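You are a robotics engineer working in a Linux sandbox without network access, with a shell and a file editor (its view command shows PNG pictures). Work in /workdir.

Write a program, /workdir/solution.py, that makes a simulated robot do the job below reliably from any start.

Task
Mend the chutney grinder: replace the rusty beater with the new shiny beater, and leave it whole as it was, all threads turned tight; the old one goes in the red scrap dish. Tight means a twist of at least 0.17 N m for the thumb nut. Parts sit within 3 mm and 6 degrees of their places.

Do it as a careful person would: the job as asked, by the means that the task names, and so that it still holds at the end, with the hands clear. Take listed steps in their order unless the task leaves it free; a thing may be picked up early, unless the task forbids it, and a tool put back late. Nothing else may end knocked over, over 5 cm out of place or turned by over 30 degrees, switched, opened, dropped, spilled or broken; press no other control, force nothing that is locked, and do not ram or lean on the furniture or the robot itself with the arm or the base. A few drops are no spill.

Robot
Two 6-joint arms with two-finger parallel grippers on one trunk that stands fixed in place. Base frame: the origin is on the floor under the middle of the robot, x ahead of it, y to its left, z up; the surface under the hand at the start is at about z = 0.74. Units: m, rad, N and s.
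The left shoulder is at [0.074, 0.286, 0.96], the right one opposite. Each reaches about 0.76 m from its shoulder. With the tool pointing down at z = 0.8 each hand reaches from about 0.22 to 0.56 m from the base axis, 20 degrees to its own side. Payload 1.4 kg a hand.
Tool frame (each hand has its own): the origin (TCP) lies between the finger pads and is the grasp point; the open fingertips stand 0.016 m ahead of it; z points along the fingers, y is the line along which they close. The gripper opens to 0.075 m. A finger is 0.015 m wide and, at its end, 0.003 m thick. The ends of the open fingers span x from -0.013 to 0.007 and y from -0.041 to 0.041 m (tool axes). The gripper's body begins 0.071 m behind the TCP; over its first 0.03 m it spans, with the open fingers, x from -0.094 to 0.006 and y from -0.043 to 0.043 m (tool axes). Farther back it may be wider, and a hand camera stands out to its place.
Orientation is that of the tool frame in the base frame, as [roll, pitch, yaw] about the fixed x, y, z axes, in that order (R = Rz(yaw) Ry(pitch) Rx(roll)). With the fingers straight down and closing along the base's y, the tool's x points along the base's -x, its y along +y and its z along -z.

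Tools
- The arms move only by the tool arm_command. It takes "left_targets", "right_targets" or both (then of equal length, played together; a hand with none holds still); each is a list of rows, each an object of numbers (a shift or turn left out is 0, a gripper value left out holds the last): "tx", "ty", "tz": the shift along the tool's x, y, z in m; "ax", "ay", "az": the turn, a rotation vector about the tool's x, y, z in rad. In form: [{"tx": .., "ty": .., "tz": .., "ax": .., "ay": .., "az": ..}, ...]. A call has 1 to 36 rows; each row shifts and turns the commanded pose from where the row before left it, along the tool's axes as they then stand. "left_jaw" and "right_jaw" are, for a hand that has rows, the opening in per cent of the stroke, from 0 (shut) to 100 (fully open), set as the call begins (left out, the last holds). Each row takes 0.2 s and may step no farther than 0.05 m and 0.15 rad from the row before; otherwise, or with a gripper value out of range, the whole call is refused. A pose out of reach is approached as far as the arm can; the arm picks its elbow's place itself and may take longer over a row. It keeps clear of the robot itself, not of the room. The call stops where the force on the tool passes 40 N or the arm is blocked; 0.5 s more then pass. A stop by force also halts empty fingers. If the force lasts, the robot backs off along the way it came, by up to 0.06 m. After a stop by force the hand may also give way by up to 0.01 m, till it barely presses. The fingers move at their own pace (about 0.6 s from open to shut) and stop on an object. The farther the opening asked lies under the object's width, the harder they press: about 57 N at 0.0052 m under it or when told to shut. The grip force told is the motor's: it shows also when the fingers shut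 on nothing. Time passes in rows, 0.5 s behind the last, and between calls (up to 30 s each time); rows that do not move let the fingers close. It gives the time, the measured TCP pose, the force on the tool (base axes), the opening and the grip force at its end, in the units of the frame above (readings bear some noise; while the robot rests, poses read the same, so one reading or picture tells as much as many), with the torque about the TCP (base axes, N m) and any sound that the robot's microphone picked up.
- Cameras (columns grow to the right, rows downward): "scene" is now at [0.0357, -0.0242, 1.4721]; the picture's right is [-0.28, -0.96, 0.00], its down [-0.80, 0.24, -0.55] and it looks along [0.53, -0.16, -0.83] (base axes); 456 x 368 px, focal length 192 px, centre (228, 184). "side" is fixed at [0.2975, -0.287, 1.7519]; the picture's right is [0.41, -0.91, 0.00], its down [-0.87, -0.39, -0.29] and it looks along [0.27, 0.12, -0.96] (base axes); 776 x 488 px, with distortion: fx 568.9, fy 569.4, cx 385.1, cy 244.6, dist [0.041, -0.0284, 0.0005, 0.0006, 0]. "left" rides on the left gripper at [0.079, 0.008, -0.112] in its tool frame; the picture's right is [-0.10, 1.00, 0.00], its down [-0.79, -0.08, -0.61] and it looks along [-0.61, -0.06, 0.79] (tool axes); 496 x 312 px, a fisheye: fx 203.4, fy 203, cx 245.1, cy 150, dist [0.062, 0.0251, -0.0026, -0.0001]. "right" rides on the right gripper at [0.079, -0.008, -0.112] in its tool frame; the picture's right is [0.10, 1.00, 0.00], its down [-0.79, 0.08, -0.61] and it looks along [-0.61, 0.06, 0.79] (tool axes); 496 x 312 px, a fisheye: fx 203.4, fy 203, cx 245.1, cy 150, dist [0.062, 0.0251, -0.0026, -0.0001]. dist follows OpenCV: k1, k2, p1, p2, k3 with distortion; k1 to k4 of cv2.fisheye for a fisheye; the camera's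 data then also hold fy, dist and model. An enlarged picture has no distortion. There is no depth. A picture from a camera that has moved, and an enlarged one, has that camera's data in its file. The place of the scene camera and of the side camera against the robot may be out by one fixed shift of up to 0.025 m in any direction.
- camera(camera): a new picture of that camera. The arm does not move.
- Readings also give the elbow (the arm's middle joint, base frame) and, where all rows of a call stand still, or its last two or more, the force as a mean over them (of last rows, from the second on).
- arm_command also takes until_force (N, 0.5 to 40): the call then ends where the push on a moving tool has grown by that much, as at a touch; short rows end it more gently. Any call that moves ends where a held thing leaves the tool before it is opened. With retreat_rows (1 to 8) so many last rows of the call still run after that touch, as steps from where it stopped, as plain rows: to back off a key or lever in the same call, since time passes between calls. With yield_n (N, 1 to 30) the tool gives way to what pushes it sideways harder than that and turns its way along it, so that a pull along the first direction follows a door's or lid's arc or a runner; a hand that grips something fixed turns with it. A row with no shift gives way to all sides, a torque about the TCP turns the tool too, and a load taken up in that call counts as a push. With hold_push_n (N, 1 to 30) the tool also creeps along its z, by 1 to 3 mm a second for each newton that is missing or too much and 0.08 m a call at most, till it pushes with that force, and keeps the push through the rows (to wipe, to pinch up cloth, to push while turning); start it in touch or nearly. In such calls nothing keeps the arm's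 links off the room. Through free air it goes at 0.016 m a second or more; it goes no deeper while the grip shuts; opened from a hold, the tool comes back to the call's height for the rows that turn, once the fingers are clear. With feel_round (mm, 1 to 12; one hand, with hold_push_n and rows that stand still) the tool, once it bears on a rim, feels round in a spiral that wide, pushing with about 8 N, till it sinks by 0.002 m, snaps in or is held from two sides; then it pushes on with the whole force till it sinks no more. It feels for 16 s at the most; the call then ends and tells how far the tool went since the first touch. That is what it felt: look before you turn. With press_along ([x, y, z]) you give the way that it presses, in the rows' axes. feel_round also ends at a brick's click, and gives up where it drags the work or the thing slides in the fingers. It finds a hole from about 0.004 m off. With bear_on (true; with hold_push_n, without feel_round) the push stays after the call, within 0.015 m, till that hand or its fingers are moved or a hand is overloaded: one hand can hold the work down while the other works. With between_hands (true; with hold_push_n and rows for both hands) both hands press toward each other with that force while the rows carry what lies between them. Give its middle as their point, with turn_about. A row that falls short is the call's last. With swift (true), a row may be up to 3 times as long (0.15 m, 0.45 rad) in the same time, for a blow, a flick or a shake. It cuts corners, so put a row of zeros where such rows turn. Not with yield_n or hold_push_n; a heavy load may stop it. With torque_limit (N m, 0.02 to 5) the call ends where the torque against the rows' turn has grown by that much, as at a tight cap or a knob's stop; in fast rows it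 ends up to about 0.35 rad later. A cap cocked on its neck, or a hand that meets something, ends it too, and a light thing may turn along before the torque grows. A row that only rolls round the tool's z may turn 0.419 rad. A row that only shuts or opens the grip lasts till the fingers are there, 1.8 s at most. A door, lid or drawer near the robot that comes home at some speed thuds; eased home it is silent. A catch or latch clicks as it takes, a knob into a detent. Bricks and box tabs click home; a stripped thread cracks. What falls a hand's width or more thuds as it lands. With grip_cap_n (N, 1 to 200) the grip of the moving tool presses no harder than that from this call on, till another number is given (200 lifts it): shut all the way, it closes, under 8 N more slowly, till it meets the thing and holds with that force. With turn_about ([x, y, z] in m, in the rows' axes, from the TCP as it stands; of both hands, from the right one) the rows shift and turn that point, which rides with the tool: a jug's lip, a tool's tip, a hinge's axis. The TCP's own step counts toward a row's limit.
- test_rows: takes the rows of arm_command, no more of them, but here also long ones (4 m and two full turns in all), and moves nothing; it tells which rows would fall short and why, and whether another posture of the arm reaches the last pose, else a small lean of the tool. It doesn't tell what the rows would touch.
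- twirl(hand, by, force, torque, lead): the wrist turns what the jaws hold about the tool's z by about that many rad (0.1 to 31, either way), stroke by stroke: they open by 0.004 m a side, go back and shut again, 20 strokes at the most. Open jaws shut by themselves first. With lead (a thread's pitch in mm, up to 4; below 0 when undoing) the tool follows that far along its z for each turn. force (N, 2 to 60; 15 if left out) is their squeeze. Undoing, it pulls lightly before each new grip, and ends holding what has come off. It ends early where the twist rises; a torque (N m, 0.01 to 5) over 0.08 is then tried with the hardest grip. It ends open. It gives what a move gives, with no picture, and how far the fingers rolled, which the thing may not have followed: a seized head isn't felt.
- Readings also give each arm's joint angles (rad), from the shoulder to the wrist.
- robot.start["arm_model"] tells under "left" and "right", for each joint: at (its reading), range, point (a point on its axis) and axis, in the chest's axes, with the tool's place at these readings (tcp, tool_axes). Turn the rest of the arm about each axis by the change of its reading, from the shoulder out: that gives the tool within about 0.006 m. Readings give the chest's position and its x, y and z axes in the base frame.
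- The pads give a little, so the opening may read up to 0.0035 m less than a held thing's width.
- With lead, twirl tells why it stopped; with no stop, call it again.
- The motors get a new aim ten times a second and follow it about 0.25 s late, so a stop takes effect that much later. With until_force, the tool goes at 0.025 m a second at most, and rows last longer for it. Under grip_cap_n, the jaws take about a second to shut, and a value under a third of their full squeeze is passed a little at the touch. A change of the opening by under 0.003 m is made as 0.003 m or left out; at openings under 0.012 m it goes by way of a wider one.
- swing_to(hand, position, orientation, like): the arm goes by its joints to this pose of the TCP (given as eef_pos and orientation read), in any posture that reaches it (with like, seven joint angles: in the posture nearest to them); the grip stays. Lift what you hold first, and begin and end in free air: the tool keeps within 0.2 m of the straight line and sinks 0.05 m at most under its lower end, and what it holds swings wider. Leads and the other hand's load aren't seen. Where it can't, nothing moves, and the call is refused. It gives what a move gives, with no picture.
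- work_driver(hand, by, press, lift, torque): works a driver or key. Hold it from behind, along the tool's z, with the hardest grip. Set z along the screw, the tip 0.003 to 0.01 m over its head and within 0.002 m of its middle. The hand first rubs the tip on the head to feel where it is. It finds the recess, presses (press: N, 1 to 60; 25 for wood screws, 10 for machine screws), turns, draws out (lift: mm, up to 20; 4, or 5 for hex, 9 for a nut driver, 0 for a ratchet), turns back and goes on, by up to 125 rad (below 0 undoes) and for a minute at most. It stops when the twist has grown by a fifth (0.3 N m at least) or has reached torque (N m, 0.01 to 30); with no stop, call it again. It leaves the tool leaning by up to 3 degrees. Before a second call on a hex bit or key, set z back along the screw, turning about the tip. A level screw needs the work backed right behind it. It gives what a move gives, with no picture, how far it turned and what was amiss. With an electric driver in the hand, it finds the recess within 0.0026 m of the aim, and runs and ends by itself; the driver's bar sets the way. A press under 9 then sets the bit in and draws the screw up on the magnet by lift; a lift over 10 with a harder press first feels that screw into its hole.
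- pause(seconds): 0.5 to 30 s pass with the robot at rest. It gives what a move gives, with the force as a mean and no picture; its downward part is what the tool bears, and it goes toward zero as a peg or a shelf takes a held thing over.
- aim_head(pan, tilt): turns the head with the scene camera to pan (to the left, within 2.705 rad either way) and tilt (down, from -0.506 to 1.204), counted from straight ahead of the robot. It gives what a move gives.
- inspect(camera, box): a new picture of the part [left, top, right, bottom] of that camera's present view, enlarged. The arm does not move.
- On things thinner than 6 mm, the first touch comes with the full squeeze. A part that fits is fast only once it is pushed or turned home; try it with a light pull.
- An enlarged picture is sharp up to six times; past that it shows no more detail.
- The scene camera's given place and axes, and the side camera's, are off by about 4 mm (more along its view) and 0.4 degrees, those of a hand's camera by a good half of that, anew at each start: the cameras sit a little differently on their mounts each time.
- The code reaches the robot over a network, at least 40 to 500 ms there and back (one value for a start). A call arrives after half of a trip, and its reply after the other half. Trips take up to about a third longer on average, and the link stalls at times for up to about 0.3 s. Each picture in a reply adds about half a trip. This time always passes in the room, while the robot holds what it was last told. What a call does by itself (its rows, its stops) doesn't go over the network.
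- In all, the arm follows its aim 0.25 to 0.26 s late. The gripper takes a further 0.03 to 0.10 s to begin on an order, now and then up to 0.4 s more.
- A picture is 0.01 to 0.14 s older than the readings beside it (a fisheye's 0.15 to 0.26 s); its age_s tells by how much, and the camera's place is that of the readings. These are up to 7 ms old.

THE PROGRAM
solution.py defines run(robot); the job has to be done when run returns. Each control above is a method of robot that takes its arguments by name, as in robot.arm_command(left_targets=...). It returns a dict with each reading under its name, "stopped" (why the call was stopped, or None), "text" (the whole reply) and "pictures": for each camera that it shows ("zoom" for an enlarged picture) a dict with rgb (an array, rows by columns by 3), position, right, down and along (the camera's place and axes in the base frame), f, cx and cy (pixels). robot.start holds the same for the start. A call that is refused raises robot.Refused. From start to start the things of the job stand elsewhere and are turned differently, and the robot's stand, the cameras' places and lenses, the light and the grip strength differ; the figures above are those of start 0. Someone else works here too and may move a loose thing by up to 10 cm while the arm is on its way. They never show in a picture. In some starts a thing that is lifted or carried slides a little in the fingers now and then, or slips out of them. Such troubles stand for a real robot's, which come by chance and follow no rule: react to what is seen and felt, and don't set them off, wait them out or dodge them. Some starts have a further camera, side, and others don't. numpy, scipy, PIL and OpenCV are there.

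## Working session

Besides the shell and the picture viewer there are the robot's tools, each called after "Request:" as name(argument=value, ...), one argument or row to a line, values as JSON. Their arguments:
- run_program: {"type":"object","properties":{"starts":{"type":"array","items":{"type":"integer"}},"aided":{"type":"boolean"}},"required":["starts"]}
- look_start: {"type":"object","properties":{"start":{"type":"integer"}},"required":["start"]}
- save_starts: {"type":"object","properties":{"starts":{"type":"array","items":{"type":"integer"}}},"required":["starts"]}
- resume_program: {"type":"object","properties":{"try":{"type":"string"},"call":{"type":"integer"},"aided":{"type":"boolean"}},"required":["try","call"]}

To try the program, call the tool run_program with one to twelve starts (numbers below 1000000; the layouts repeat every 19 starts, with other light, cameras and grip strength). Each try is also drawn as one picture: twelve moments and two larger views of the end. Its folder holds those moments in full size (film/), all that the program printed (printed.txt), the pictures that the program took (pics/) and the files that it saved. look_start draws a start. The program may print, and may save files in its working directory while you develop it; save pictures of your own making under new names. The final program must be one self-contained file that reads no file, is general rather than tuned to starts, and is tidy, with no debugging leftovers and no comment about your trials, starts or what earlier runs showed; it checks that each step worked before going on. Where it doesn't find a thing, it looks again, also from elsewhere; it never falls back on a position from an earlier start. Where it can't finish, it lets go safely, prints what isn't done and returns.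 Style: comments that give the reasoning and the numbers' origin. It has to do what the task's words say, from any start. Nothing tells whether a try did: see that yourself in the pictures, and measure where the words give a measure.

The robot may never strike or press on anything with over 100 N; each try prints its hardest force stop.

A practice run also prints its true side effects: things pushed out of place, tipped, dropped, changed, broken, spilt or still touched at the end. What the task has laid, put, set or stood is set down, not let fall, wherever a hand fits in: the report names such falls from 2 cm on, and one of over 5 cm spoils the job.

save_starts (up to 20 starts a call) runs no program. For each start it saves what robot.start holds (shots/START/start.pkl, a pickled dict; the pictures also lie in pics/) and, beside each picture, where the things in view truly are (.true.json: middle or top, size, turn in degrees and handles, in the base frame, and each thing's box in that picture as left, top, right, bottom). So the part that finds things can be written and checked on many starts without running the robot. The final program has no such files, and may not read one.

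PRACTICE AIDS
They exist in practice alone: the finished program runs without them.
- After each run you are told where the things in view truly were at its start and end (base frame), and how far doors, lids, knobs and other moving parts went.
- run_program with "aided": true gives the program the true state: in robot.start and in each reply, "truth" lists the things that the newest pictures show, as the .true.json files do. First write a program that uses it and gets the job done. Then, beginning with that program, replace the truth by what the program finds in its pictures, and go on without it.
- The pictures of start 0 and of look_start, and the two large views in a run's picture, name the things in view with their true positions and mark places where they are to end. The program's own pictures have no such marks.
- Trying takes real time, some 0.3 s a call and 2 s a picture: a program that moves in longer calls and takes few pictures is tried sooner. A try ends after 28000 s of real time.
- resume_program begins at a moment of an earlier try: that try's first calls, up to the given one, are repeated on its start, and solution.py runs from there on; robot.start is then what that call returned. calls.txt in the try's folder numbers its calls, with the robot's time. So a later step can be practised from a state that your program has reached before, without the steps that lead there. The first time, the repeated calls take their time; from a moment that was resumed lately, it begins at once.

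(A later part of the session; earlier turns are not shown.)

```bash
cd /workdir && cat src/p6_bench.py
```

```text
# ---------------------------------------------------------------- the bench

def circle(radius, count):
    return np.array([radius * heading(a) for a in np.arange(count) * 2 * np.pi / count])


def posts_at(points, radius, height):
    return [(x, y, radius, height) for x, y, _ in points]


class Thing:
    """A thing's edges, its bulk as upright posts (x, y, radius, height), and where it was last known."""

    def __init__(self, name, shape, posts):
        self.name, self.at, self.lost, self.in_jar = name, None, False, False
        self.reshape(shape, posts)

    def reshape(self, shape, posts):
        self.shape, self.posts = shape, np.array(posts, float)
        self.radius = (np.hypot(self.posts[:, 0], self.posts[:, 1]) + self.posts[:, 2]).max()
        self.height = self.posts[:, 3].max()

    @property
    def middle(self):
        return self.at.p + self.at.R[:, 2] * self.height / 2

    def placed_posts(self):
        if self.lost:       # it may be anywhere round there
            return np.array([[*self.at.p[:2], self.radius + 0.1, self.at.p[2] + self.height]])
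        feet = self.at.p + self.posts[:, :2] @ rot_z(self.at.yaw)[:, :2].T
        return np.c_[feet[:, :2], self.posts[:, 2], feet[:, 2] + self.posts[:, 3]]


class Part(Thing):
    """A thing that gets picked up. The jaws read `width` on it, with the fingertips `grip` over its foot.

    Deep in the jar the hand must `lean`, or its fingers' flare meets the rim.
    """

    def __init__(self, name, shape, posts, width, grip, lean=0.0, on_stud=None):
        super().__init__(name, shape, posts)
        self.width, self.grip, self.lean = width, grip, lean
        self.loose_shape, self.stud_shape = shape, on_stud or shape
        self.outline = np.r_[shape.points[::4], circle(posts[0][2], 12)]

    def put(self, p, R, in_jar=False):
        self.at, self.in_jar = Sighting(p, R), in_jar
        self.shape = self.stud_shape if in_jar else self.loose_shape

    def holds(self, azimuth):
        """Ways to take hold: a cost, the point between the fingertips, the hand's yaw, the width there."""
        return [(0.0, self.at.p + self.grip * UP, azimuth + roll, self.width) for roll in np.arange(-8, 9) * 0.2]


class Lid(Part):
    def holds(self, azimuth):
        return [(0.0, self.at.p + self.grip * UP, self.at.yaw + flip, self.width) for flip in (0, np.pi)]


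class Beater(Part):
    def __init__(self, name):
        blades = [(r * x, r * y, 0) for r in (0.014, 0.022, 0.030) for x, y, _ in circle(1, 4)]
        super().__init__(name, BEATER, [(0, 0, 0.009, BEATER_HEIGHT)] + posts_at(blades, 0.005, 0.0095),
                         0.0169, 0.011, 0.38, BEATER_ON_STUD)

    def holds(self, azimuth):
        """Over the low blades the fingers get 3.5 mm more of the hub. A blade is for a hub out of reach."""
        p, yaw = self.at.p, self.at.yaw
        holds = [(0.0, p + 0.0075 * UP, yaw + side * np.pi / 2, self.width) for side in (1, -1)]
        holds += [(0.25, *hold[1:]) for hold in super().holds(azimuth)]
        for quarter in range(4):
            point = p - 0.026 * heading(yaw + quarter * np.pi / 2) + (0.0015, 0.004)[quarter % 2] * UP
            holds += [(0.6 + 0.2 * abs(off), point, yaw + quarter * np.pi / 2 + off, 0.0075) for off in np.arange(-3, 4) * 0.2]
        return holds


HANDLE_POSTS = [(r, 0, 0.015, 0.115) for r in (0.072, 0.087, 0.102)]
CLOSED_JAR_POSTS = [(0, 0, 0.070, 0.02), (0, 0, 0.063, 0.116), (0, 0, 0.02, 0.144)] + HANDLE_POSTS
OPEN_JAR_POSTS = [(0, 0, 0.070, 0.02)] + posts_at(circle(0.0565, 60), 0.003, 0.111) + HANDLE_POSTS


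class Bench:
    """The things of the job, as far as they have been found."""

    def __init__(self):
        self.jar = Thing("jar", CLOSED_JAR, CLOSED_JAR_POSTS)
        self.tray = Thing("tray", TRAY, posts_at(TRAY.points[::2], 0.005, 0.016))
        self.dish = Thing("scrap dish", DISH, posts_at(DISH.points[::2], 0.004, 0.022))
        self.stud = Thing("stud", STUD, [(0, 0, 0.01, STUD_HEIGHT)])
        self.stud.in_jar = True
        self.lid = Lid("lid", LID, [(0, 0, 0.056, 0.012), (0, 0, 0.063, 0.012), (0.081, 0, 0.018, 0.012), (0, 0, 0.02, 0.04)],
                       0.0133, 0.0235, 0.0, LID_ON_JAR)
        self.nut = Part("thumb nut", NUT, [(0, 0, 0.012, NUT_HEIGHT)], 0.0228, 0.003)
        self.collar = Part("collar", COLLAR, [(0, 0, 0.01, COLLAR_HEIGHT)], 0.0186, 0.0015, 0.3, COLLAR_ON_STUD)
        self.old, self.new = Beater("rusty beater"), Beater("shiny beater")
        self.parts = [self.lid, self.nut, self.collar, self.old, self.new]
        self.holder = None          # the other hand, as a Thing, while it holds the jar's handle
        self.limit = -np.inf        # the hands keep left of this y: the bench ends at the tray's far side

    def centre_jar_on(self, p):
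        """The held jar gives way by some millimetres as it is worked on; all that is in it tells by how much."""
        for thing in [self.jar, self.stud] + [part for part in self.parts if part.in_jar]:
            thing.at.p[:2] = p[:2]

    def lies_in(self, vessel, p, margin=0.005):
        """Whether a point is that far inside the rim of the tray or the dish."""
        half = np.abs(vessel.shape.points[:, :2]).max(0) - margin
        return bool(vessel.at) and np.all(np.abs((p - vessel.at.p) @ vessel.at.R)[:2] < half)

    def level(self, p):
        """The height of what a thing lying at p rests on."""
        return TABLE_Z + FLOOR * (self.lies_in(self.tray, p) or self.lies_in(self.dish, p))

    def lying_besides(self, thing):
        """The other parts that are known to lie loose somewhere."""
        return [part for part in self.parts if part.at and part is not thing and not part.in_jar]

    def posts(self, ignoring=()):
        things = [self.jar, self.tray, self.dish, self.holder] + self.lying_besides(None)
        things += [self.lid] * (self.lid.in_jar and self.jar.shape is None)
        return np.concatenate([np.array([[0, 0, 0, 0.0]])] + [
            thing.placed_posts() for thing in things if thing and thing.at and thing not in ignoring])


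def room_between(points, posts):
    """The least distance from points to posts (negative inside one)."""
    aside = np.hypot(points[:, :1] - posts[:, 0], points[:, 1:2] - posts[:, 1]) - posts[:, 2]
    above = points[:, 2:] - posts[:, 3]
    return float(np.where((aside > 0) & (above > 0), np.hypot(aside, above), np.maximum(aside, above)).min())


def finger_points(opening):
    depth = np.linspace(0, 0.07, 11)
    outer = opening / 2 + np.clip(0.52 * depth - 0.0035, 0.003 + 0.2 * depth, 0.027)
    return np.concatenate([np.c_[x + 0 * depth, s * outer, 0.0145 - depth]
                           for s in (1, -1) for x in (0.006, -0.55 * depth, -0.005 - 1.1 * depth)])


def body_points(opening):
    """The gripper's rail, its motor with the wrist, and the camera on its stalk, in the tool's axes."""
    half = max(0.043, opening / 2 + 0.027)
    rail = [(x, y, z) for x in (-0.094, -0.06, -0.027, 0.006) for y in np.linspace(-half, half, 5) for z in (-0.058, -0.095)]
    motor = [point + (-0.044, 0, z) for point in circle(0.045, 8) for z in (-0.13, -0.17, -0.21)]
    camera = [(0.079 + x, y, -0.112 + z) for x in (-0.04, -0.011, 0.008) for y in (-0.02, 0.02) for z in (-0.01, 0.008)]
    return np.array(rail + motor + camera)


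def grasp_pose(point, yaw, lean):
    """The tool pose with the fingertips' lowest corner level with the point and the pads centred over it."""
    R = down(yaw, lean)
    return at_height(point - R @ (0.007 * lean, 0, 0.0145), point[2] - R[2] @ (0.006, 0, 0.0145)), R


def locate(thing, views, around, within, spread, taken=()):
    """Sightings of an upright thing with its foot near a point but not on one that is taken, the best first."""
    shape, step = thing.shape, 0.7 * thing.shape.spacing
    sheet = Sheet(around - thing.radius - within, around + thing.radius + within, step)
    found = []

    def best_with(starts, reach):
        found.extend(refine(shape, views, start, spread, reach) for start in starts)
        found.sort(key=lambda sighting: -sighting.evidence)
        return found[0]

    guesses = search(shape, views, sheet, around[2], count=40)
    guesses.sort(key=lambda guess: any(flat_distance(guess.p, p) < 0.012 for p in taken))
    best = best_with(guesses[:3], 3 * step)
    # Rings that lie close together can be taken for each other, which puts the thing a little aside,
    # too near or too far. They also outweigh the edges that tell its turn. So all that is tried again.
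    for _ in range(3):
        before = best
        if len(shape.yaws) > 1:
            best = best_with([Sighting(best.p, rot_z(best_yaw(shape, views, best.p)))], step)
        ray = best.p + np.median(shape.points[:, 2]) * UP - views[0].p
        level = best.p + ray / ray[2] * (around[2] - best.p[2])
        shifts = [rise * ray / ray[2] for rise in (-1.5 * spread[2], 0, 1.5 * spread[2])]
        shifts += list(circle(3 * step, 6)) if len(views) == 1 else []
        best = best_with([Sighting(level + shift, rot_z(best.yaw)) for shift in shifts], 1.5 * step)
        if flat_distance(best.p, before.p) < step:
            break
    return found


def measure_hold(shape, view, guess):
    """A held part can slide between the pads: along them, and round the line that they close on."""
    p, R = view.tool
    found = refine(shape, [view], guess, [0.0015] * 3 + [0.03, 0.03, 0.1], 0.003)
    pads, slid = p + R @ (0, 0, 0.012), []
    for x, z, pitch in product((-0.005, 0, 0.005), (0, 0.005), (-0.25, 0, 0.25)):
        tip = turn(pitch * R[:, 1])
        start = Sighting(pads + tip @ (guess.p - pads) + R @ (x, 0, z), tip @ guess.R)
        slid.append(refine(shape, [view], start, [0.003] * 3 + [0.1] * 3, 0.003))
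    slid = max(slid, key=lambda sighting: sighting.evidence)
    slid = max([slid, refine(shape, [view], slid, [0.003] * 3 + [0.1] * 3, 0.002)], key=lambda sighting: sighting.evidence)
    return slid if slid.evidence > 1.05 * found.evidence + 2 else found


# ---------------------------------------------------------------- a hand at the bench

class Slipped(Failed):
    """What the hand held has left it."""

    def __init__(self, part):
        super().__init__(f"the {part.name} slipped out of the fingers")
        self.part = part


Plan = namedtuple("Plan", "cost p R detail")

# The least fit that counts as a sighting: clean edges give 0.6 to 0.9, clutter gives about 0.3. A part
# known to be on the stud may do with less, as the jar's wall hides and shades some of it.
SURE, LIKELY = 0.45, 0.35


class Hand(Arm):
    """An arm that knows what stands on the bench and what it holds."""

    def __init__(self, robot, hand, bench):
        super().__init__(robot, hand)
        self.bench, self.held, self.parked = bench, None, np.array([0.27, 0.31 * self.side, 1.0])
        self.hold, self.hold_width = None, 0.0      # the held part's pose in the tool's axes; the jaws' reading

    def _send(self, rows, jaw=None, **options):
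        done = super()._send(rows, jaw, **options)
        if self.held and self.width < 0.5 * self.hold_width:
            part, p = self.held, self.held_at().p
            self.held = None
            part.put(at_height(p, self.bench.level(p)), np.eye(3))
            raise Slipped(part)
        return done

    def held_at(self, pose=None):
        p, R = pose or self.pose()
        return Sighting(p + R @ self.hold.p, R @ self.hold.R)

    def pose_for(self, p, R):
        """The tool pose that brings the held part to this pose."""
        R = R @ self.hold.R.T
        return p - R @ self.hold.p, R

    def covers(self):
        solids = super().covers()
        for solid in self.held.loose_shape.solids if self.held else ():
            normals = solid[:, :3] @ self.hold.R.T
            solids.append(np.c_[normals, solid[:, 3] + normals @ self.hold.p + 0.001])
        return solids

    # ------------------------------------------------------------ finding room

    def clearance(self, poses, opening, ignoring=(), touching=False):
        """The least distance between the hand, with what it holds, and all else, over these poses.

        `touching` allows the fingers and what they hold down onto the bench.
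        """
        posts, body = self.bench.posts([self.held, *ignoring]), body_points(opening)
        outline = np.r_[body, finger_points(opening)]
        if self.held:
            outline = np.r_[outline, self.hold.p + self.held.outline @ self.hold.R.T]
        least = np.inf
        for p, R in poses:
            points = p + outline @ R.T
            least = min(least, room_between(points, posts), points[:, 1].min() - self.bench.limit,
                        points[:len(body) if touching else None, 2].min() - TABLE_Z)
        return least

    def best_of(self, plans, opening, ignoring=()):
        """The plan with most room less its cost, or None. 0.3 rad for each joint and 12 mm all round is ample."""
        best, best_worth = None, -np.inf
        plans = [plan._replace(cost=plan.cost + 0.03 * np.linalg.norm(turn_of(self.R.T @ plan.R))) for plan in plans]
        for plan in sorted(plans, key=lambda plan: plan.cost):
            room = min(self.margin(plan.p, plan.R) / 0.3, 1)
            if room > 0 and room - plan.cost > best_worth:
                room = min(room, (self.clearance([(plan.p, plan.R)], opening, ignoring, True) - 0.001) / 0.012)
                if room > 0 and room - plan.cost > best_worth:
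                    best, best_worth = plan, room - plan.cost
            if 1 - plan.cost <= best_worth:
                break
        return best

    def drawn_in(self, p, R, margin):
        """The pose, moved toward the shoulder as far as it takes to leave the joints this margin."""
        for pull in np.arange(0, 0.1, 0.002):
            nearer = p - pull * heading(self.azimuth(p))
            if self.margin(nearer, R) > margin - 1e-6:
                return nearer, R
        return p, R

    def above(self, p, R, rise):
        return self.drawn_in(p + rise * UP, R, min(0.1, self.margin(p, R)))

    def way_to(self, p, R, opening):
        """Up, across and down, no higher than it takes to pass everything by 2 cm."""
        start, ways = (self.p, self.R), []
        if flat_distance(self.p, p) < 0.01 and np.linalg.norm(turn_of(self.R.T @ R)) < 0.1:
            return self.line(start, (p, R))
        for z in np.arange(min(self.p[2], p[2]), 1.05, 0.015):
            first, last = self.above(*start, max(z - self.p[2], 0)), self.above(p, R, max(z - p[2], 0))
            margin = min(0.1, self.margin(*first), self.margin(*last))
            across = [self.drawn_in(*pose, margin) for pose in self.line(first, last, 0.03, 0.13)]
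            if min(self.margin(*pose) for pose in across) > -0.02:
                room = self.clearance([first] + across, opening)
                ways.append((room, self.line(start, first) + [first] + across + [last] + self.line(last, (p, R))))
                if room > 0.02:
                    break
        most = max([room for room, _ in ways], default=0)
        if most < 0.001:
            raise Failed(f"the {self.hand} hand has no clear way to {np.round(p, 2)}")
        return next(way for room, way in ways if room > min(most, 0.02) - 0.002)

    def travel(self, p, R, opening=None):
        for _ in range(3):
            self.unsure = True
            if self.follow(self.way_to(p, R, max(self.width, opening or 0)), rest=1, jaw=opening):
                return
        raise Failed(f"the {self.hand} arm is blocked on its way to {np.round(p, 2)}")

    def rise(self, height, step=0.02, **options):
        return self.move(*self.above(self.p, self.R, height), step=step, **options)

    def park(self):
        if np.linalg.norm(self.p - self.parked) > 0.02:
            self.travel(self.parked, down(0.0))

    # ------------------------------------------------------------ looking at things

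    def sight(self, thing, within=0.015, around=None):
        """Looks whether the thing is about where it is thought to be; if so, notes where exactly."""
        around = thing.at.p if around is None else around
        view = self.look(around + thing.height / 2 * UP, thing.radius + within)
        # A large thing shows its distance well; a small one is better placed by what it lies on.
        spread = [0.004, 0.004, 0.003 if thing.radius > 0.05 else 0.0015, 0.004, 0.004, 0.1]
        # The two beaters look alike, and their hubs like the collar.
        taken = [part.at.p for part in self.bench.lying_besides(thing) if part is not self.held and thing.radius < 0.05]
        sightings = locate(thing, [view], around, within, spread, taken)
        log_sighting(self, thing, view, sightings)  # DEV
        if sightings[0].fit < (LIKELY if thing.in_jar and not thing.lost else SURE):
            return False
        thing.at, thing.lost = sightings[0], False
        if thing.in_jar:
            self.bench.centre_jar_on(thing.at.p)
        return True

    def still_there(self, thing):
        """Whether a large thing's edges, as far as they show from here, are where they were."""
        view = self.look()
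        found = refine(thing.shape, [view], thing.at, [0.003] * 3 + [0.004, 0.004, 0.02], 0.005)
        log_sighting(self, thing, view, [found])  # DEV
        return found.fit > SURE and flat_distance(found.p, thing.at.p) < 0.008

    def overlook(self, target, radius, bearing=0.0):
        """Goes where the camera has a near, steep and open view of a patch, from the bearing if it can."""
        patch, place = target + np.r_[circle(radius, 12), circle(radius / 2, 6)], self.errors.camera_in_tool()[0]
        plans = []
        for roll, lean, distance, ray in product((0, 0.6, -0.6, 1.2, -1.2), (0, 0.25, 0.5, 0.75), (0.2, 0.26, 0.33),
                                                 ((-0.15, 0, 1), (-0.4, 0, 1), (-0.4, 0.55, 1), (-0.4, -0.55, 1))):
            R = down(self.azimuth(target) + roll, lean)
            ray = R @ ray / np.linalg.norm(ray)
            p = target - distance * ray - R @ place
            if p[2] > TABLE_Z + 0.08 and self.margin(p, R) > 0.05:
                lens = self.lens_at(p, R)
                hidden = 1 - lens.shows(patch, lens.project(patch)).mean()
                plans.append(Plan(hidden + distance / ray[2] ** 2 + 0.2 * abs(roll - bearing), p, R, None))
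        plan = self.best_of(plans, self.width)
        if plan:
            self.travel(plan.p, plan.R)
        return plan is not None

    def view(self, thing, within=0.03):
        """Like sight(), but first goes where all of the thing shows."""
        return self.overlook(thing.middle, thing.radius + 0.01) and self.sight(thing, within)

    def find(self, thing):
        """Looks where the thing was last known, then searches the bench outward from there."""
        last = thing.at.p
        patches = [last + (x, y, 0) for x, y in product(np.arange(-6, 7) * 0.1, repeat=2)]
        patches = [p for p in patches if 0.25 < p[0] < 0.85 and self.bench.limit < p[1] < 0.25]
        patches.sort(key=lambda p: flat_distance(p, last))
        if thing.in_jar:
            if any(self.overlook(thing.middle, thing.radius, bearing) and self.sight(thing) for bearing in (0, -0.6, 0.6)):
                return
            raise Failed(f"the {thing.name} is not in its place")
        thing.lost = True
        if self.view(thing):
            return
        for patches, bearing in ((patches[:9], 0.0), (patches[:9], -1.2), (patches[9:], 0.0)):
            for p in patches:
                p = at_height(p, self.bench.level(p) if isinstance(thing, Part) else TABLE_Z)
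                if self.overlook(p + thing.height / 2 * UP, thing.radius + 0.05, bearing):
                    if self.sight(thing, 0.06, p) and self.view(thing):
                        return
                    thing.lost = True
        raise Failed(f"the {thing.name} is nowhere to be seen")

    def check_hold(self):
        """Measures how the held part sits in the fingers, for it may have slid. False if it doesn't show."""
        part, guess = self.held, self.held_at()
        view = self.look(guess.p + guess.R[:, 2] * part.height / 2, part.radius + 0.012)
        view.covers = gripper_solids(self.width)
        found = measure_hold(part.loose_shape, view, guess)
        log_sighting(self, part, view, [found], guess)  # DEV
        if found.fit > SURE:
            p, R = view.tool
            self.hold = Sighting((found.p - p) @ R, R.T @ found.R)
        return found.fit > SURE

    # ------------------------------------------------------------ taking hold and letting go

    def plan_grasp(self, part, leans, yaws=None, dearest=np.inf):
        azimuth = self.azimuth(part.at.p)
        plans = [Plan(cost + 0.3 * abs(lean - leans[0]), *grasp_pose(point, yaw, lean), (point, width))
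                 for cost, point, yaw, width in part.holds(azimuth) for lean in leans
                 if cost <= dearest and (yaws is None or abs(wrap(yaw - np.mean(yaws))) <= np.ptp(yaws) / 2)]
        return self.best_of(plans, part.width + 0.016, [part])

    def grasp(self, part, planner):
        """Shuts the fingers on the part, having seen it from just above. False if planner() has no way to."""
        opening = part.width + 0.016
        for _ in range(8):
            plan = planner()
            if plan is None:
                return False
            self.travel(*self.above(plan.p, plan.R, 0.04), opening)
            if not self.sight(part):
                self.find(part)
                continue
            first, plan = plan, planner()
            if plan is None or flat_distance(plan.p, first.p) > 0.008 or np.linalg.norm(turn_of(plan.R.T @ first.R)) > 0.25:
                continue        # it lies elsewhere than was thought: look again from over the new place
            self.move(*self.above(plan.p, plan.R, 0.015))
            if self.move(plan.p, plan.R, step=0.006, rest=1):
                self.settle(0.0008, tries=3)
                point, width = plan.detail
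                if abs(self.grip(0) - width) < 0.002:
                    p, R = self.pose()
                    centred = part.at.p - R[:, 1] * ((point - p) @ R[:, 1])      # the jaws centre what they close on
                    self.held, self.hold_width = part, self.width
                    self.hold = Sighting((centred - p) @ R, R.T @ part.at.R)
                    return True
                self.grip(opening)
            self.rise(0.04)
        raise Failed(f"the fingers get no proper hold of the {part.name}")

    def let_go(self, in_jar=False):
        part, at = self.held, self.held_at()
        self.held = None
        part.put(at.p if in_jar else at_height(at.p, self.bench.level(at.p)), rot_z(at.yaw), in_jar)
        self.grip(self.hold_width + 0.016)

    def set_down(self, planner, onto):
        """Lowers the held part onto the place that planner() gives in the tray or dish, lets go and draws back."""
        def hover():
            plan = planner()
            if plan is None:
                raise Failed(f"there is no way to set the {self.held.name} down")
            self.travel(*self.above(plan.p, plan.R, 0.025))
            return plan

        for tries in range(4):
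            plan, before = hover(), self.held_at()
            self.check_hold()
            if tries == 0 and not self.still_there(onto):
                self.find(onto)
                continue
            after = self.held_at()
            if np.linalg.norm(after.p - before.p) > 0.002 or np.linalg.norm(turn_of(after.R @ before.R.T)) > 0.06:
                plan = hover()
            self.settle(0.0015, tries=2, upright=False)
            self.move(plan.p - 0.001 * UP, plan.R, step=0.006, rest=1)
            if self.pose()[0][2] < plan.p[2] + 0.005:
                self.let_go()
                self.rise(0.04)
                return
            self.rise(0.04)     # something lies under it, so a part has been moved
            for part in self.bench.lying_besides(self.held):
                self.find(part)
        raise Failed(f"the {self.held.name} doesn't come down on the {onto.name}")
```

```bash
cd /workdir && cat src/p7_moves.py; sed -n 1,290p src/p8_job.py
```

```text
# ---------------------------------------------------------------- sliding the jar by the lid's fin

class FinGrip(namedtuple("FinGrip", "hand flip lean")):
    def pose(self, centre, yaw):
        # The fin stands from 0.122 to 0.144 m over the bench.
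        return grasp_pose(at_height(centre, TABLE_Z + 0.1275), yaw + self.flip, self.lean)

    def margin(self, centre, yaw, rise=0.0):
        p, R = self.pose(centre, yaw)
        return self.hand.margin(p + rise * UP, R)


def plan_slide(hands, start, goal):
    """The first of as few slides as the joints allow from pose to pose (centre, yaw): grip, centre, yaw.

    The jar keeps to the straight line; how far it has turned at each change of grip is searched on a grid.
    """
    grips = [FinGrip(*how) for how in product(hands, (0, np.pi), (0.0, 0.25, -0.25, 0.5, -0.5, 0.75, -0.75))]
    nodes = np.array(list(product(range(7), range(13))))
    poses = [(start[0] + (goal[0] - start[0]) * i / 6, start[1] + (goal[1] - start[1]) * j / 12) for i, j in nodes]
    held = np.array([[grip.margin(*pose) for pose in poses] for grip in grips])
    clear = np.array([[grip.margin(*pose, rise=0.025) for pose in poses] for grip in grips])
    line = np.rint(nodes[:, None, None] + (nodes[None, :, None] - nodes[:, None, None])
                   * np.linspace(0, 1, 13)[:, None]).astype(int) @ [13, 1]
    room = np.minimum(held[:, line].min(-1), np.minimum(clear[:, :, None], clear[:, None, :]))
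    # More than 0.2 rad of room gains nothing; beyond that an upright hand is surest.
    room = np.minimum(room, 0.2) - np.array([0.3 * grip.lean ** 2 for grip in grips])[:, None, None]
    choice, room = room.argmax(0), room.max(0)
    best, first, ways = room[0], np.arange(len(nodes)), []
    for changes in range(3):
        if best[-1] > 0:        # a change of grip has to gain 0.03 rad where room is short
            ways.append((min(best[-1], 0.12) - 0.03 * changes, first[-1]))
        through = np.minimum(best[:, None], room)
        best, first = through.max(0), first[through.argmax(0)]
    if not ways:
        raise Failed("the jar stands where no hand can take hold of it")
    node = max(ways)[1]
    return (grips[choice[0, node]], *poses[node])


# ---------------------------------------------------------------- the job

WORK_YAW = np.radians(133)      # at work, the jar's handle points to the left arm
HANDLE_WIDTH = 0.021
PITCH, NUT_TURNS = 0.00125, 6   # the stud is M8, with 7.5 mm of thread in the nut
LEANS = (0.2, 0.0, 0.35, 0.5, 0.6, 0.7, 0.75, 0.8, 0.85, 0.9, 0.95)


def handle_yaw(yaw):
    """Counted so that the handle swings round by the robot's side, where nothing stands."""
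    return wrap(yaw + 1.9) - 1.9


class Job:
    """The jar is light and loose, so the left hand holds its handle while the right one does the work."""

    def __init__(self, robot):
        self.bench = Bench()
        self.left, self.right = (Hand(robot, hand, self.bench) for hand in ("left", "right"))
        self.home = None        # where the jar stood
        self.views = []         # the right hand's pictures of the whole bench
        self.undone = 0.0       # turns by which the nut stands off its seat

    def steps(self):
        bench = self.bench
        return [("look round", self.look_round),
                ("lay the shiny beater ready", self.lay_new_beater_ready),
                ("bring the jar between the hands", self.bring_jar),
                ("hold the jar", self.hold_jar),
                ("take off the lid", lambda: self.put_on_tray(bench.lid)),
                ("take off the thumb nut", lambda: self.put_on_tray(bench.nut)),
                ("take off the collar", lambda: self.put_on_tray(bench.collar)),
                ("put the rusty beater in the scrap dish", self.scrap_old_beater),
                ("fit the shiny beater", lambda: self.fit(bench.new, bench.stud)),
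                ("fit the collar", lambda: self.fit(bench.collar, bench.new)),
                ("screw on the thumb nut", self.screw_on_nut),
                ("tighten the thumb nut", self.tighten_nut),
                ("shut the lid", self.shut_lid),
                ("put the jar back", self.put_jar_back)]

    def attempt(self, step):
        """Does a step; where a part slips out of the fingers, finds it and begins the step again."""
        for _ in range(4):
            try:
                return step()
            except Slipped as slip:
                dbg("NOTE", slip)  # DEV
                self.find_fallen(slip.part)
        raise Failed("the part keeps slipping out of the fingers")

    def find_fallen(self, part):
        hand, stud, below = self.right, self.bench.stud, part.at
        hand.grip(part.width + 0.016)
        hand.rise(0.04)
        part.lost = True
        if self.bench.holder and flat_distance(below.p, stud.at.p) < 0.07:
            part.put(stud.at.p + self.seat(part) * UP, below.R, in_jar=True)
            if hand.view(part, 0.01):
                return
            part.put(below.p, below.R)
        hand.find(part)

    def let_go_safely(self):
        """After a failure: sets down what the right hand holds, frees the jar and takes both hands away."""
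        hand = self.right

        def set_down():
            if hand.held and not hand.held.in_jar:
                hand.set_down(self.on_tray, self.bench.tray)

        def draw_back():
            hand.held = None
            hand.grip(min(hand.width + 0.016, 0.075))
            hand.rise(0.05)

        for move in (set_down, draw_back, self.release_jar, hand.park):
            try:
                move()
            except (Failed, hand.robot.Refused) as trouble:
                print("While letting go:", trouble)

    # ------------------------------------------------------------ getting ready

    def look_round(self):
        """Where a round of pictures doesn't show enough, the next is taken from higher up, looking farther out."""
        for hand in (self.right, self.left):
            hand.swing(hand.parked, down(0.0))
        for farther in (0.0, 0.15):
            with suppress(Failed):
                return self.take_stock(farther)
        self.take_stock(0.3)

    def take_stock(self, farther):
        """Fits both arms' errors and finds the jar, the tray and the dish."""
        bench, views = self.bench, {}
        for hand in (self.left, self.right):
            views[hand] = hand.survey(farther)
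            agreeing = hand.errors.fit(views[hand])
            dbg("calibration", hand.hand, agreeing, np.degrees(hand.errors.x[:6]).round(2), hand.errors.x[6:].round(4))  # DEV
            hand.aim_here()
            hand.swing(hand.parked, down(0.0))
            if agreeing < 500:
                raise Failed(f"the {hand.hand} hand's pictures don't show enough to place it by")
        # The arms' frames are out by some millimetres in height, and the trunk leans by about a degree.
        # The tray's wide rim tells what is level and how high the table is; the left hand, which
        # hardly sees the tray, takes its height from the jar.
        tray = self.spot(bench.tray, views[self.right], 0.03)
        for hand, foot in ((self.right, tray.p), (self.left, self.spot(bench.jar, views[self.left], 0.03).p)):
            hand.errors.level(foot, tray.R[:, 2])
            hand.aim_here()
            for view in views[hand]:
                hand.errors.place(view)
        self.views = views[self.right]
        for thing in (bench.jar, bench.tray, bench.dish):
            thing.at = self.spot(thing, self.views, 0.002)
            thing.at.p[2] = TABLE_Z
        bench.limit = bench.tray.at.p[1] - 0.12

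    def spot(self, thing, views, tilt):
        """Finds a large thing anywhere on the bench, from the survey's pictures."""
        sightings = locate(thing, views, np.array([0.55, -0.15, TABLE_Z]), 0.25, [0.005] * 3 + [tilt, tilt, 0.1])
        log_sighting(self.right, thing, None, sightings)  # DEV
        if sightings[0].fit < SURE:
            raise Failed(f"the {thing.name} is nowhere to be seen")
        return sightings[0]

    def on_tray(self):
        """Plans to set the held part on the tray, as near to its own place there as there is room."""
        bench, hand = self.bench, self.right
        part, tray, others, plans = hand.held, bench.tray.at, bench.lying_besides(hand.held), []
        offset = {bench.lid: (0.0, -0.04), bench.nut: (-0.085, 0.07), bench.collar: (-0.04, 0.07)}.get(part, (0.04, 0.06))
        for x, y in product(np.arange(-6, 7) * 0.015, repeat=2):
            p = at_height(tray.p[:2] + offset + (x, y), TABLE_Z + FLOOR)
            if bench.lies_in(bench.tray, p, 0.018 + min(part.radius, 0.05)) and all(
                    room_between(p + part.outline, other.placed_posts()) > 0.012 for other in others):
                for roll in np.arange(-3, 4) * 0.3:
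                    # The part is turned about the upright so that the hand stands at this roll.
                    yaw = hand.azimuth(p) + roll - yaw_of(hand.hold.R.T)
                    plans.append(Plan(6 * np.hypot(x, y) + 0.1 * abs(roll), *hand.pose_for(p, rot_z(yaw)), None))
        return hand.best_of(plans, part.width + 0.016)

    def pick_anyhow(self, part):
        hand = self.right
        if part.in_jar:
            self.take_out(part)
        elif hand.grasp(part, lambda: hand.plan_grasp(part, LEANS)):
            hand.rise(0.02, step=0.007)
        else:
            raise Failed(f"the {part.name} lies out of reach")

    def put_on_tray(self, part):
        self.pick_anyhow(part)
        self.right.set_down(self.on_tray, self.bench.tray)

    def lay_new_beater_ready(self):
        """It lies so far off that the hand must lean to reach it; from the tray it can be taken upright."""
        hand, bench, new = self.right, self.bench, self.bench.new
        if new.at is None:
            sheet = Sheet((0.4, bench.limit), (0.85, 0.2), 0.002)
            guesses = [guess for guess in search(BEATER, self.views, sheet, TABLE_Z, count=200)
                       if bench.level(guess.p) == TABLE_Z and room_between(guess.p[None], bench.posts()) > 0.025]
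            log_sighting(hand, new, None, guesses[:4])  # DEV
            new.at = guesses[0] if guesses else bench.dish.at       # only where the search begins
            hand.find(new)
        self.put_on_tray(new)

    def slide_jar(self, goal, goal_yaw):
        jar = self.bench.jar
        for _ in range(10):
            start, yaw = at_height(jar.at.p, 0), handle_yaw(jar.at.yaw)
            if flat_distance(start, goal) < 0.015 and abs(yaw - handle_yaw(goal_yaw)) < 0.12:
                return
            grip, end, end_yaw = plan_slide((self.right, self.left), (start, yaw), (at_height(goal, 0), handle_yaw(goal_yaw)))
            hand = grip.hand
            dbg("jar move", hand.hand, False, grip.flip, grip.lean, start, yaw, "->", end, end_yaw)  # DEV
            (self.left if hand is self.right else self.right).park()
            hand.travel(*hand.above(*grip.pose(start, yaw), 0.045), 0.04)
            if not hand.sight(jar, 0.03):
                hand.find(jar)
                continue
            if flat_distance(jar.at.p, start) > 0.02 or abs(handle_yaw(jar.at.yaw) - yaw) > 0.15:
                continue
            start, yaw = at_height(jar.at.p, 0), handle_yaw(jar.at.yaw)
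            p, R = grip.pose(start, yaw)
            hand.move(*hand.above(p, R, 0.025))
            if hand.move(p, R, step=0.008, rest=1):
                hand.settle(0.001, tries=3)
                if abs(hand.grip(0) - self.bench.lid.width) < 0.003:
                    self.home = self.home or jar.at
                    # Taking most of the jar's weight lets it slide without tipping; lifting it would pull the lid off.
                    n = int(max(abs(end_yaw - yaw) / 0.08, flat_distance(start, end) / 0.008)) + 2
                    poses = [grip.pose(start + (end - start) * u, yaw + (end_yaw - yaw) * u) for u in np.arange(n + 1) / n]
                    hand.follow([(p + 0.002 * UP, R) for p, R in poses] + poses[-1:], rest=1)
                    p, R = hand.pose()
                    jar.at = Sighting(at_height(end + p - poses[-1][0], TABLE_Z), rot_z(yaw_of(R) - grip.flip))
            hand.grip(0.04)
            hand.rise(0.045)
            if not hand.sight(jar, 0.03):
                hand.find(jar)
        raise Failed("the jar doesn't slide to where it should")

    @property
    def work_place(self):
        """The tray lies at the bench's front edge, and the jar's foot must stay on the bench."""
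        tray = self.bench.tray.at.p
        return np.array([max(0.41, tray[0] - 0.045), max(-0.09, tray[1] + 0.22), 0])

    def bring_jar(self):
        self.slide_jar(self.work_place, WORK_YAW)

    def hold_jar(self):
        """The left hand takes the handle almost level, which leaves the room over the jar free."""
        hand, bench, jar = self.left, self.bench, self.bench.jar
        for _ in range(4):
            self.right.park()
            if not (hand.overlook(jar.at.p + LID_SEAT * UP, 0.07) and hand.sight(jar, 0.03)):
                hand.find(jar)
            if flat_distance(jar.at.p, self.work_place) > 0.03 or abs(wrap(jar.at.yaw - WORK_YAW)) > 0.2:
                self.bring_jar()
                continue
            p, R = at_height(jar.at.p + 0.11 * heading(jar.at.yaw), 0.82), down(jar.at.yaw + np.pi, 1.2)
            hand.travel(p + 0.065 * UP, R, 0.05)
            if hand.move(p, R, step=0.01, rest=1):
                hand.settle(0.0015, tries=3)
                if abs(hand.grip(0) - HANDLE_WIDTH) < 0.003:
                    outline = (p + np.r_[body_points(hand.width), finger_points(hand.width)] @ R.T - jar.at.p) @ jar.at.R
                    bench.holder = Thing("left hand", None, [(x, y, 0.004, z) for x, y, z in outline])
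                    bench.holder.at = jar.at
                    return self.look_into_jar()
                hand.grip(0.05)
            hand.rise(0.065)
        raise Failed("the left hand gets no hold of the jar's handle")

    def look_into_jar(self):
        """The two arms' frames differ by up to a centimetre, so the right hand places the held jar for itself."""
        hand, bench, jar = self.right, self.bench, self.bench.jar
        hand.travel(*hand.above(*grasp_pose(jar.at.p + (LID_SEAT + bench.lid.grip) * UP, jar.at.yaw + np.pi, 0), 0.04), 0.03)
        if not hand.sight(jar, 0.03):
            hand.find(jar)
        bench.holder.at, bench.stud.at = jar.at, Sighting(jar.at.p + STUD_FOOT * UP, np.eye(3))
        jar.reshape(None, OPEN_JAR_POSTS)       # from here on the lid counts as a part by itself
        for part in (bench.lid, bench.nut, bench.collar, bench.old):
            part.put(bench.stud.at.p + self.seat(part) * UP, rot_z(jar.at.yaw), in_jar=True)

    def release_jar(self):
        if self.bench.holder:
            self.bench.holder = None
            self.left.grip(0.05)
            self.left.rise(0.07, step=0.012)
            self.left.park()

    # ------------------------------------------------------------ taking apart

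    def seat(self, part):
        """How high over the flange the part's foot is when it is in the jar."""
        bench = self.bench
        return {bench.collar: BEATER_HEIGHT, bench.nut: BEATER_HEIGHT + COLLAR_HEIGHT + PITCH * self.undone,
                bench.lid: LID_SEAT - STUD_FOOT}.get(part, 0.0)

    @property
    def free_yaws(self):
        """The yaws at which the right hand's broad side stays clear of the left hand."""
        yaw = wrap(self.bench.jar.at.yaw - WORK_YAW) + WORK_YAW
        return yaw - 3.65, yaw - 1.0

    def take_out(self, part):
        """Takes a part from its place in the jar and lifts it clear."""
        hand, bench = self.right, self.bench
        if part is bench.lid:
            self.pull_lid()
        elif part is bench.nut:
            self.unscrew_nut()
        else:
            self.grasp_on_stud(part, lambda: hand.plan_grasp(part, (part.lean,), self.free_yaws, 0))
            self.lift_off_stud()

    def pull_lid(self):
        hand, lid, yaw = self.right, self.bench.lid, self.bench.jar.at.yaw
        if not hand.grasp(lid, lambda: hand.plan_grasp(lid, (lid.lean,), (yaw + 2.6, yaw + 3.7))):
            raise Failed("the lid is out of reach")
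        for _ in range(10):
            hand.rise(0.003, rest=1)
            if "pop" in hand.heard:
                break
        if not hand.rise(0.015, step=0.005, rest=2) or hand.force[2] < -8:
            hand.move(*hand.pose_for(lid.at.p, lid.at.R), step=0.005)
            raise Failed("the lid doesn't come off")
        lid.in_jar = False

    def grasp_on_stud(self, part, planner):
```

```bash
cd /workdir && sed -n 290,560p src/p8_job.py; cat src/p9_run.py; cat dev/hooks.py; cat /tmp/oj.py
```

```text
    def grasp_on_stud(self, part, planner):
        part.put(self.bench.stud.at.p + self.seat(part) * UP, part.at.R, in_jar=True)
        if not self.right.grasp(part, planner):
            raise Failed(f"there is no way to take hold of the {part.name}")

    def lift_off_stud(self):
        hand = self.right
        if not hand.rise(self.bench.stud.at.p[2] + STUD_HEIGHT + 0.01 - hand.held_at().p[2], step=0.006):
            raise Failed(f"the {hand.held.name} sticks on the stud")
        hand.held.in_jar = False

    def nut_pose(self, yaw):
        return grasp_pose(self.bench.nut.at.p + self.bench.nut.grip * UP, yaw, 0.0)

    def grasp_nut(self, yaw):
        nut = self.bench.nut
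        self.grasp_on_stud(nut, lambda: Plan(0, *self.nut_pose(yaw), (nut.at.p, nut.width)))

    def nut_is_free(self):
        """Pulls at the nut. In free air the motors read 4 N at most; on its thread it lifts the jar."""
        hand, p = self.right, self.right.p
        for _ in range(4):
            hand.move(hand.p + 0.004 * UP, rest=2)
            if hand.force[2] < -6.5:
                hand.move(p, step=0.005)
                return False
        self.undone, self.bench.nut.in_jar = NUT_TURNS, False
        return True

    def unscrew_nut(self):
        hand, nut, (first, last) = self.right, self.bench.nut, self.free_yaws
        self.grasp_nut(first)
        for stroke in range(1, 25):
            self.undone += (last - first) / (2 * np.pi)
            nut.at.p[2] += PITCH * (last - first) / (2 * np.pi)
            hand.move(*self.nut_pose(last), angle=0.14)
            if self.undone > NUT_TURNS - 1.5 and self.nut_is_free():
                return
            self.regrip_nut(first, look=stroke % 4 == 0)
        raise Failed("the thumb nut doesn't come off")

    def regrip_nut(self, yaw, look):
        hand, nut = self.right, self.bench.nut
        hand.held = None
        hand.move(*self.nut_pose(yaw), angle=0.14, jaw=nut.width + 0.014, wait=2)
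        if look:
            hand.reset()
            if hand.sight(nut, 0.005):
                hand.move(*self.nut_pose(yaw))
        if abs(hand.grip(0) - nut.width) > 0.002:
            hand.grip(nut.width + 0.014)
            hand.rise(0.04)
            return self.grasp_nut(yaw)
        p, R = hand.pose()
        hand.held, hand.hold = nut, Sighting((nut.at.p - p) @ R * [1, 0, 1], R.T)

    def into_dish(self):
        """Plans to set the held beater in the dish. Leaning further for reach lets one blade touch first."""
        hand, dish, plans = self.right, self.bench.dish.at, []
        outline, azimuth = hand.held.outline, hand.azimuth(dish.p)
        for roll, lean, short in product(np.arange(-6, 7) * 0.1, np.arange(0.2, 1.11, 0.05), (0, 0.005, 0.01, 0.015)):
            R = down(azimuth + roll, lean) @ hand.hold.R
            rise = -(outline @ R[2]).min()
            p = at_height(dish.p - short * heading(azimuth), TABLE_Z + FLOOR + rise)
            if np.abs((p + outline @ R.T - dish.p) @ dish.R)[:, :2].max() < 0.043:
                plans.append(Plan(25 * rise + 10 * short, *hand.pose_for(p, R), rise))
        return hand.best_of(plans, hand.held.width + 0.016)

    def scrap_old_beater(self):
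        hand, bench, old, dish = self.right, self.bench, self.bench.old, self.bench.dish
        for _ in range(3):
            self.pick_anyhow(old)
            if not (hand.overlook(dish.at.p, dish.radius) and hand.sight(dish, 0.03)):
                hand.find(dish)
            hand.set_down(self.into_dish, dish)
            if not hand.sight(old, 0.03):
                hand.find(old)
            if bench.lies_in(dish, old.at.p, 0.025):
                return
        raise Failed("the rusty beater doesn't stay in the dish")

    # ------------------------------------------------------------ putting together

    def take_to_fit(self, part):
        """Takes the part with the hand at the lean that it needs in the jar, if need be by way of the tray."""
        hand = self.right
        if part.in_jar:
            return self.take_out(part)
        for _ in range(2):
            if hand.grasp(part, lambda: hand.plan_grasp(part, (part.lean,), dearest=0)):
                return hand.rise(0.02, step=0.007)
            self.put_on_tray(part)
        raise Failed(f"there is no way to take hold of the {part.name}")

    def take_anew(self, part):
        """For a part that has slid too far in the fingers."""
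        self.right.set_down(self.on_tray, self.bench.tray)
        self.take_to_fit(part)

    def seated(self, yaw):
        """The hand's pose with the held part in its place. A round part is turned so that the hand
        stands at the yaw; the beater is turned to it itself, or half a turn on."""
        hand, part = self.right, self.right.held
        to_hand = yaw_of(hand.hold.R.T)
        if isinstance(part, Beater):
            yaw += np.pi * (abs(wrap(yaw + to_hand - np.mean(self.free_yaws))) > np.pi / 2)
        else:
            yaw -= to_hand
        return hand.pose_for(self.bench.stud.at.p + self.seat(part) * UP, rot_z(yaw))

    def offer(self, part, under, yaws):
        """Brings the held part to 5 mm over the stud's tip, having looked at both. False if the part
        sits so badly in the fingers that the hand has no room to seat it at these yaws."""
        hand = self.right
        tip = (STUD_HEIGHT - self.seat(part)) * UP
        p, R = self.seated(yaws[0])
        hand.travel(p + tip + 0.035 * UP + R @ (0, 0.018, 0), R)       # from here the part doesn't hide the stud
        if not hand.sight(under, 0.008) and not hand.view(under, 0.015):
            raise Failed(f"the {under.name} is not in its place")
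        if not hand.check_hold():
            return False
        poses = [self.seated(yaw) for yaw in yaws]
        dbg("NOTE room", min(hand.margin(*pose) for pose in poses), hand.clearance(poses, hand.width + 0.016, touching=True))  # DEV
        if min(hand.margin(*pose) for pose in poses) < 0 or hand.clearance(poses, hand.width + 0.016) < -0.002:
            return False
        p, R = poses[0]
        hand.move(p + tip + 0.025 * UP, R)
        hand.move(p + tip + 0.006 * UP, R, step=0.008, rest=1)
        hand.settle(0.0007, upright=False)
        return True

    def fit(self, part, under):
        """Slides the beater or the collar down the stud."""
        hand, stud = self.right, self.bench.stud
        self.take_to_fit(part)
        # The low blades lie along the handle, as the old ones did; tightening drags them on by about 3 degrees.
        yaw = self.bench.jar.at.yaw + 0.05 if isinstance(part, Beater) else np.mean(self.free_yaws) + 0.5
        for tries in range(6):
            if not self.offer(part, under, [yaw]):
                self.take_anew(part)
                continue
            (p, R), tip = self.seated(yaw), stud.at.p[2] + STUD_HEIGHT
            part.in_jar = True
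            hand.move(hand.p - 0.015 * UP, step=0.003, rest=2)
            if hand.held_at().p[2] < tip - 0.004 and hand.move(p - 0.002 * UP, R, step=0.005, rest=2):
                if hand.pose()[0][2] < p[2] + 0.003:
                    hand.let_go(in_jar=True)
                    part.at.p = stud.at.p + self.seat(part) * UP
                    hand.rise(tip + 0.03 - hand.p[2])
                    return
            self.lift_off_stud()
            if tries % 2:
                self.take_anew(part)
        raise Failed(f"the {part.name} doesn't go onto the stud")

    def start_nut(self):
        """Sets the nut on the stud and turns it till the thread holds it."""
        hand, bench, nut, (last, first) = self.right, self.bench, self.bench.nut, self.free_yaws
        self.take_to_fit(nut)
        yaws = np.linspace(first, last, 20)
        for tries in range(6):
            if not self.offer(nut, bench.collar, yaws):
                self.take_anew(nut)
                continue
            # Aiming 3 mm under the thread's start presses the nut on with some 10 N, so that it bites.
            poses = [(p - 0.003 * UP, R) for p, R in map(self.seated, yaws)]
            hand.move(*poses[0], step=0.003, rest=1)
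            hand.follow(poses[1:])
            nut.put(at_height(bench.stud.at.p, hand.held_at().p[2]), np.eye(3), in_jar=True)
            hand.move(at_height(hand.p, hand.pose()[0][2]))
            if not self.nut_is_free():
                return
            if tries % 2:
                self.take_anew(nut)
        raise Failed("the thumb nut doesn't take the thread")

    def screw_on_nut(self):
        hand, nut, (last, first) = self.right, self.bench.nut, self.free_yaws
        self.start_nut()
        for stroke in range(25):
            self.regrip_nut(first, look=stroke % 4 == 0)
            self.undone -= (first - last) / (2 * np.pi)
            nut.at.p[2] -= PITCH * (first - last) / (2 * np.pi)
            if not hand.move(*self.nut_pose(last), angle=0.14, torque_limit=0.15):
                if nut.at.p[2] < self.bench.stud.at.p[2] + BEATER_HEIGHT + COLLAR_HEIGHT + 0.003:
                    self.undone = 0.0
                    return
        raise Failed("the thumb nut doesn't come down on the collar")

    def tighten_nut(self):
        """Turns on in small steps till the twist is 0.3 N m over the wrist's own friction."""
        hand, (last, first) = self.right, self.free_yaws
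        if not hand.held:
            self.grasp_nut(first)
        hand.held = None
        hand.move(*self.nut_pose(first), angle=0.14, jaw=self.bench.nut.width + 0.014, wait=2)
        friction = []
        for i in range(1, 5):
            hand.move(*self.nut_pose(first - 0.05 * i), rest=3)
            friction.append(hand.torque[2])
        friction, most = max(friction), 0
        self.regrip_nut(first - 0.2, look=False)
        for yaw in np.arange(first - 0.2, last, -0.04):
            hand.move(*self.nut_pose(yaw), rest=2)
            most = max(most, hand.torque[2] - friction)
            if most > 0.3:
                break
        dbg("twist", most, friction)  # DEV
        hand.let_go(in_jar=True)
        hand.rise(0.04)
        if not hand.sight(self.bench.nut, 0.005):
            hand.find(self.bench.nut)
        if most < 0.2:
            raise Failed("the thumb nut doesn't get tight")

    def shut_lid(self):
        """The lid's plug fits closely and cocks if set straight, so one edge goes in first."""
        hand, bench, lid, jar = self.right, self.bench, self.bench.lid, self.bench.jar
        self.take_to_fit(lid)
        # The tab goes over the handle; the jar has given way by about 1.5 degrees since it was last seen whole.
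        seat, R = bench.stud.at.p.copy(), rot_z(jar.at.yaw + 0.025)
        side = R[:, 1]      # the edge nearest to the arm, so that the tilt adds to its reach

        def tilted(tilt, short, up):
            edge, tip = seat + 0.056 * side, turn(np.cross(UP, side) * tilt)
            return hand.pose_for(edge + tip @ (seat - edge) - short * side + up * UP, tip @ R)

        for height in (0.001, 0.003, -0.001, 0.001):
            seat[2] = jar.at.p[2] + LID_SEAT + height
            hand.travel(*tilted(0.12, 0.006, 0.025))
            hand.check_hold()
            hand.move(*tilted(0.12, 0.006, 0.02))
            hand.settle(0.001)
            hand.move(*tilted(0.12, 0.006, 0.003), step=0.005)
            hand.move(*tilted(0.12, -0.004, 0.003), step=0.003, rest=2)
            hand.follow([tilted(tilt, -0.004, 0.0006 + 0.02 * tilt) for tilt in np.linspace(0.11, 0, 12)], rest=2)
            for depth in np.arange(1, 6) * 0.003:
                if "snap" in hand.heard or not hand.move(*tilted(0, -0.002, -depth), step=0.002, rest=2):
                    break
            if "snap" in hand.heard:
                hand.move(at_height(hand.p, hand.pose()[0][2]))
                hand.let_go(in_jar=True)
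                hand.rise(0.045)
                jar.reshape(CLOSED_JAR, CLOSED_JAR_POSTS)
                if not hand.sight(jar):
                    raise Failed("the lid doesn't sit on the jar")
                return
            hand.move(*tilted(0, 0, 0.025), step=0.005)
        raise Failed("the lid doesn't snap shut")

    def put_jar_back(self):
        self.release_jar()
        self.slide_jar(self.home.p, self.home.yaw)
        for hand in (self.left, self.right):
            hand.park()


def run(robot):
    job = Job(robot)
    steps = job.steps()
    for done, (_, step) in enumerate(steps):
        try:
            job.attempt(step)
        except (Failed, robot.Refused, np.linalg.LinAlgError) as trouble:
            job.let_go_safely()
            print(f"Stopped because {trouble}. Not done: {'; '.join(what for what, _ in steps[done:])}.")
            return
    print("The grinder has its new beater and is shut again; the rusty beater lies in the scrap dish.")




def before_step(job, i):
    hand, bench = job.right, job.bench
    if i in (8, 12):
        jar = bench.jar
        hand.travel(*hand.above(*grasp_pose(jar.at.p + (LID_SEAT + bench.lid.grip) * UP, jar.at.yaw + np.pi, 0), 0.04), 0.03)
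        v = hand.look(jar.at.p + 0.1 * UP + 0.03 * heading(jar.at.yaw), 0.1)
        job.left.grip(0)
        t = true_foot('jar', v.truth)
        dbg('NOTE openjar v%d L%.1f J%.1f T%s' % (v.num, np.degrees(wrap(yaw_of(job.left.pose()[1]) + np.pi)), np.degrees(jar.at.yaw), t and t[1]), jar.at.p)
    if i == 12:
        last, first = job.free_yaws
        job.grasp_nut(last + 0.3); hand.held = None
        hand.move(*job.nut_pose(last), jaw=bench.nut.width + 0.014, wait=2)
        fr = []
        for k in range(1, 5):
            hand.move(*job.nut_pose(last + 0.05 * k), rest=3); fr.append(hand.torque[2])
        job.regrip_nut(last + 0.2, look=False); tq = []
        for k in range(1, 25):
            hand.move(*job.nut_pose(last + 0.2 + 0.025 * k), rest=2); tq.append(hand.torque[2])
        dbg('NOTE undo friction', np.round(fr, 2), 'torque', np.round(tq, 2))
        job.tighten_nut()
import sys; sys.path.insert(0,'/workdir/dev')
from ov import *
def add_jar(shape, z):
    shape.ring(0.0575, z + 0.109)
    for y in (0.0105, -0.0105):
        shape.path([(0.062, y, z + 0.1065), (0.108, y, z + 0.1065), (0.114, y, z + 0.101)])
        shape.path([(0.114, y, z + 0.101), (0.102, y, z + 0.052), (0.094, y, z + 0.043), (0.068, y, z + 0.04)], False)
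    return shape.ring(0.0695, z + 0.004, False).cylinder(0.0695, z + 0.002, z + 0.008).cylinder(0.055, z + 0.06, z + 0.104)
OJ=add_jar(Shape(0.003,90),0).ring(0.0545,0.109)
vs=V('034',6,7,8,9,10);fs=[]
th=Thing('jar',OJ,OPEN_JAR_POSTS)
for v in vs:
    t=(np.array([0.41,-0.085,0.74]),0)
    S=locate(th,[v],at_height(t[0],0.74),0.04,[0.004,0.004,0.003,0.004,0.004,0.1]);s=S[0]
    print(v.num,(s.p-t[0])*1e3,np.degrees(s.yaw),t[1],s.fit)
    fs.append(overlay(OJ,v,s))
mont(fs,'/tmp/m.png',3,0.7)
```

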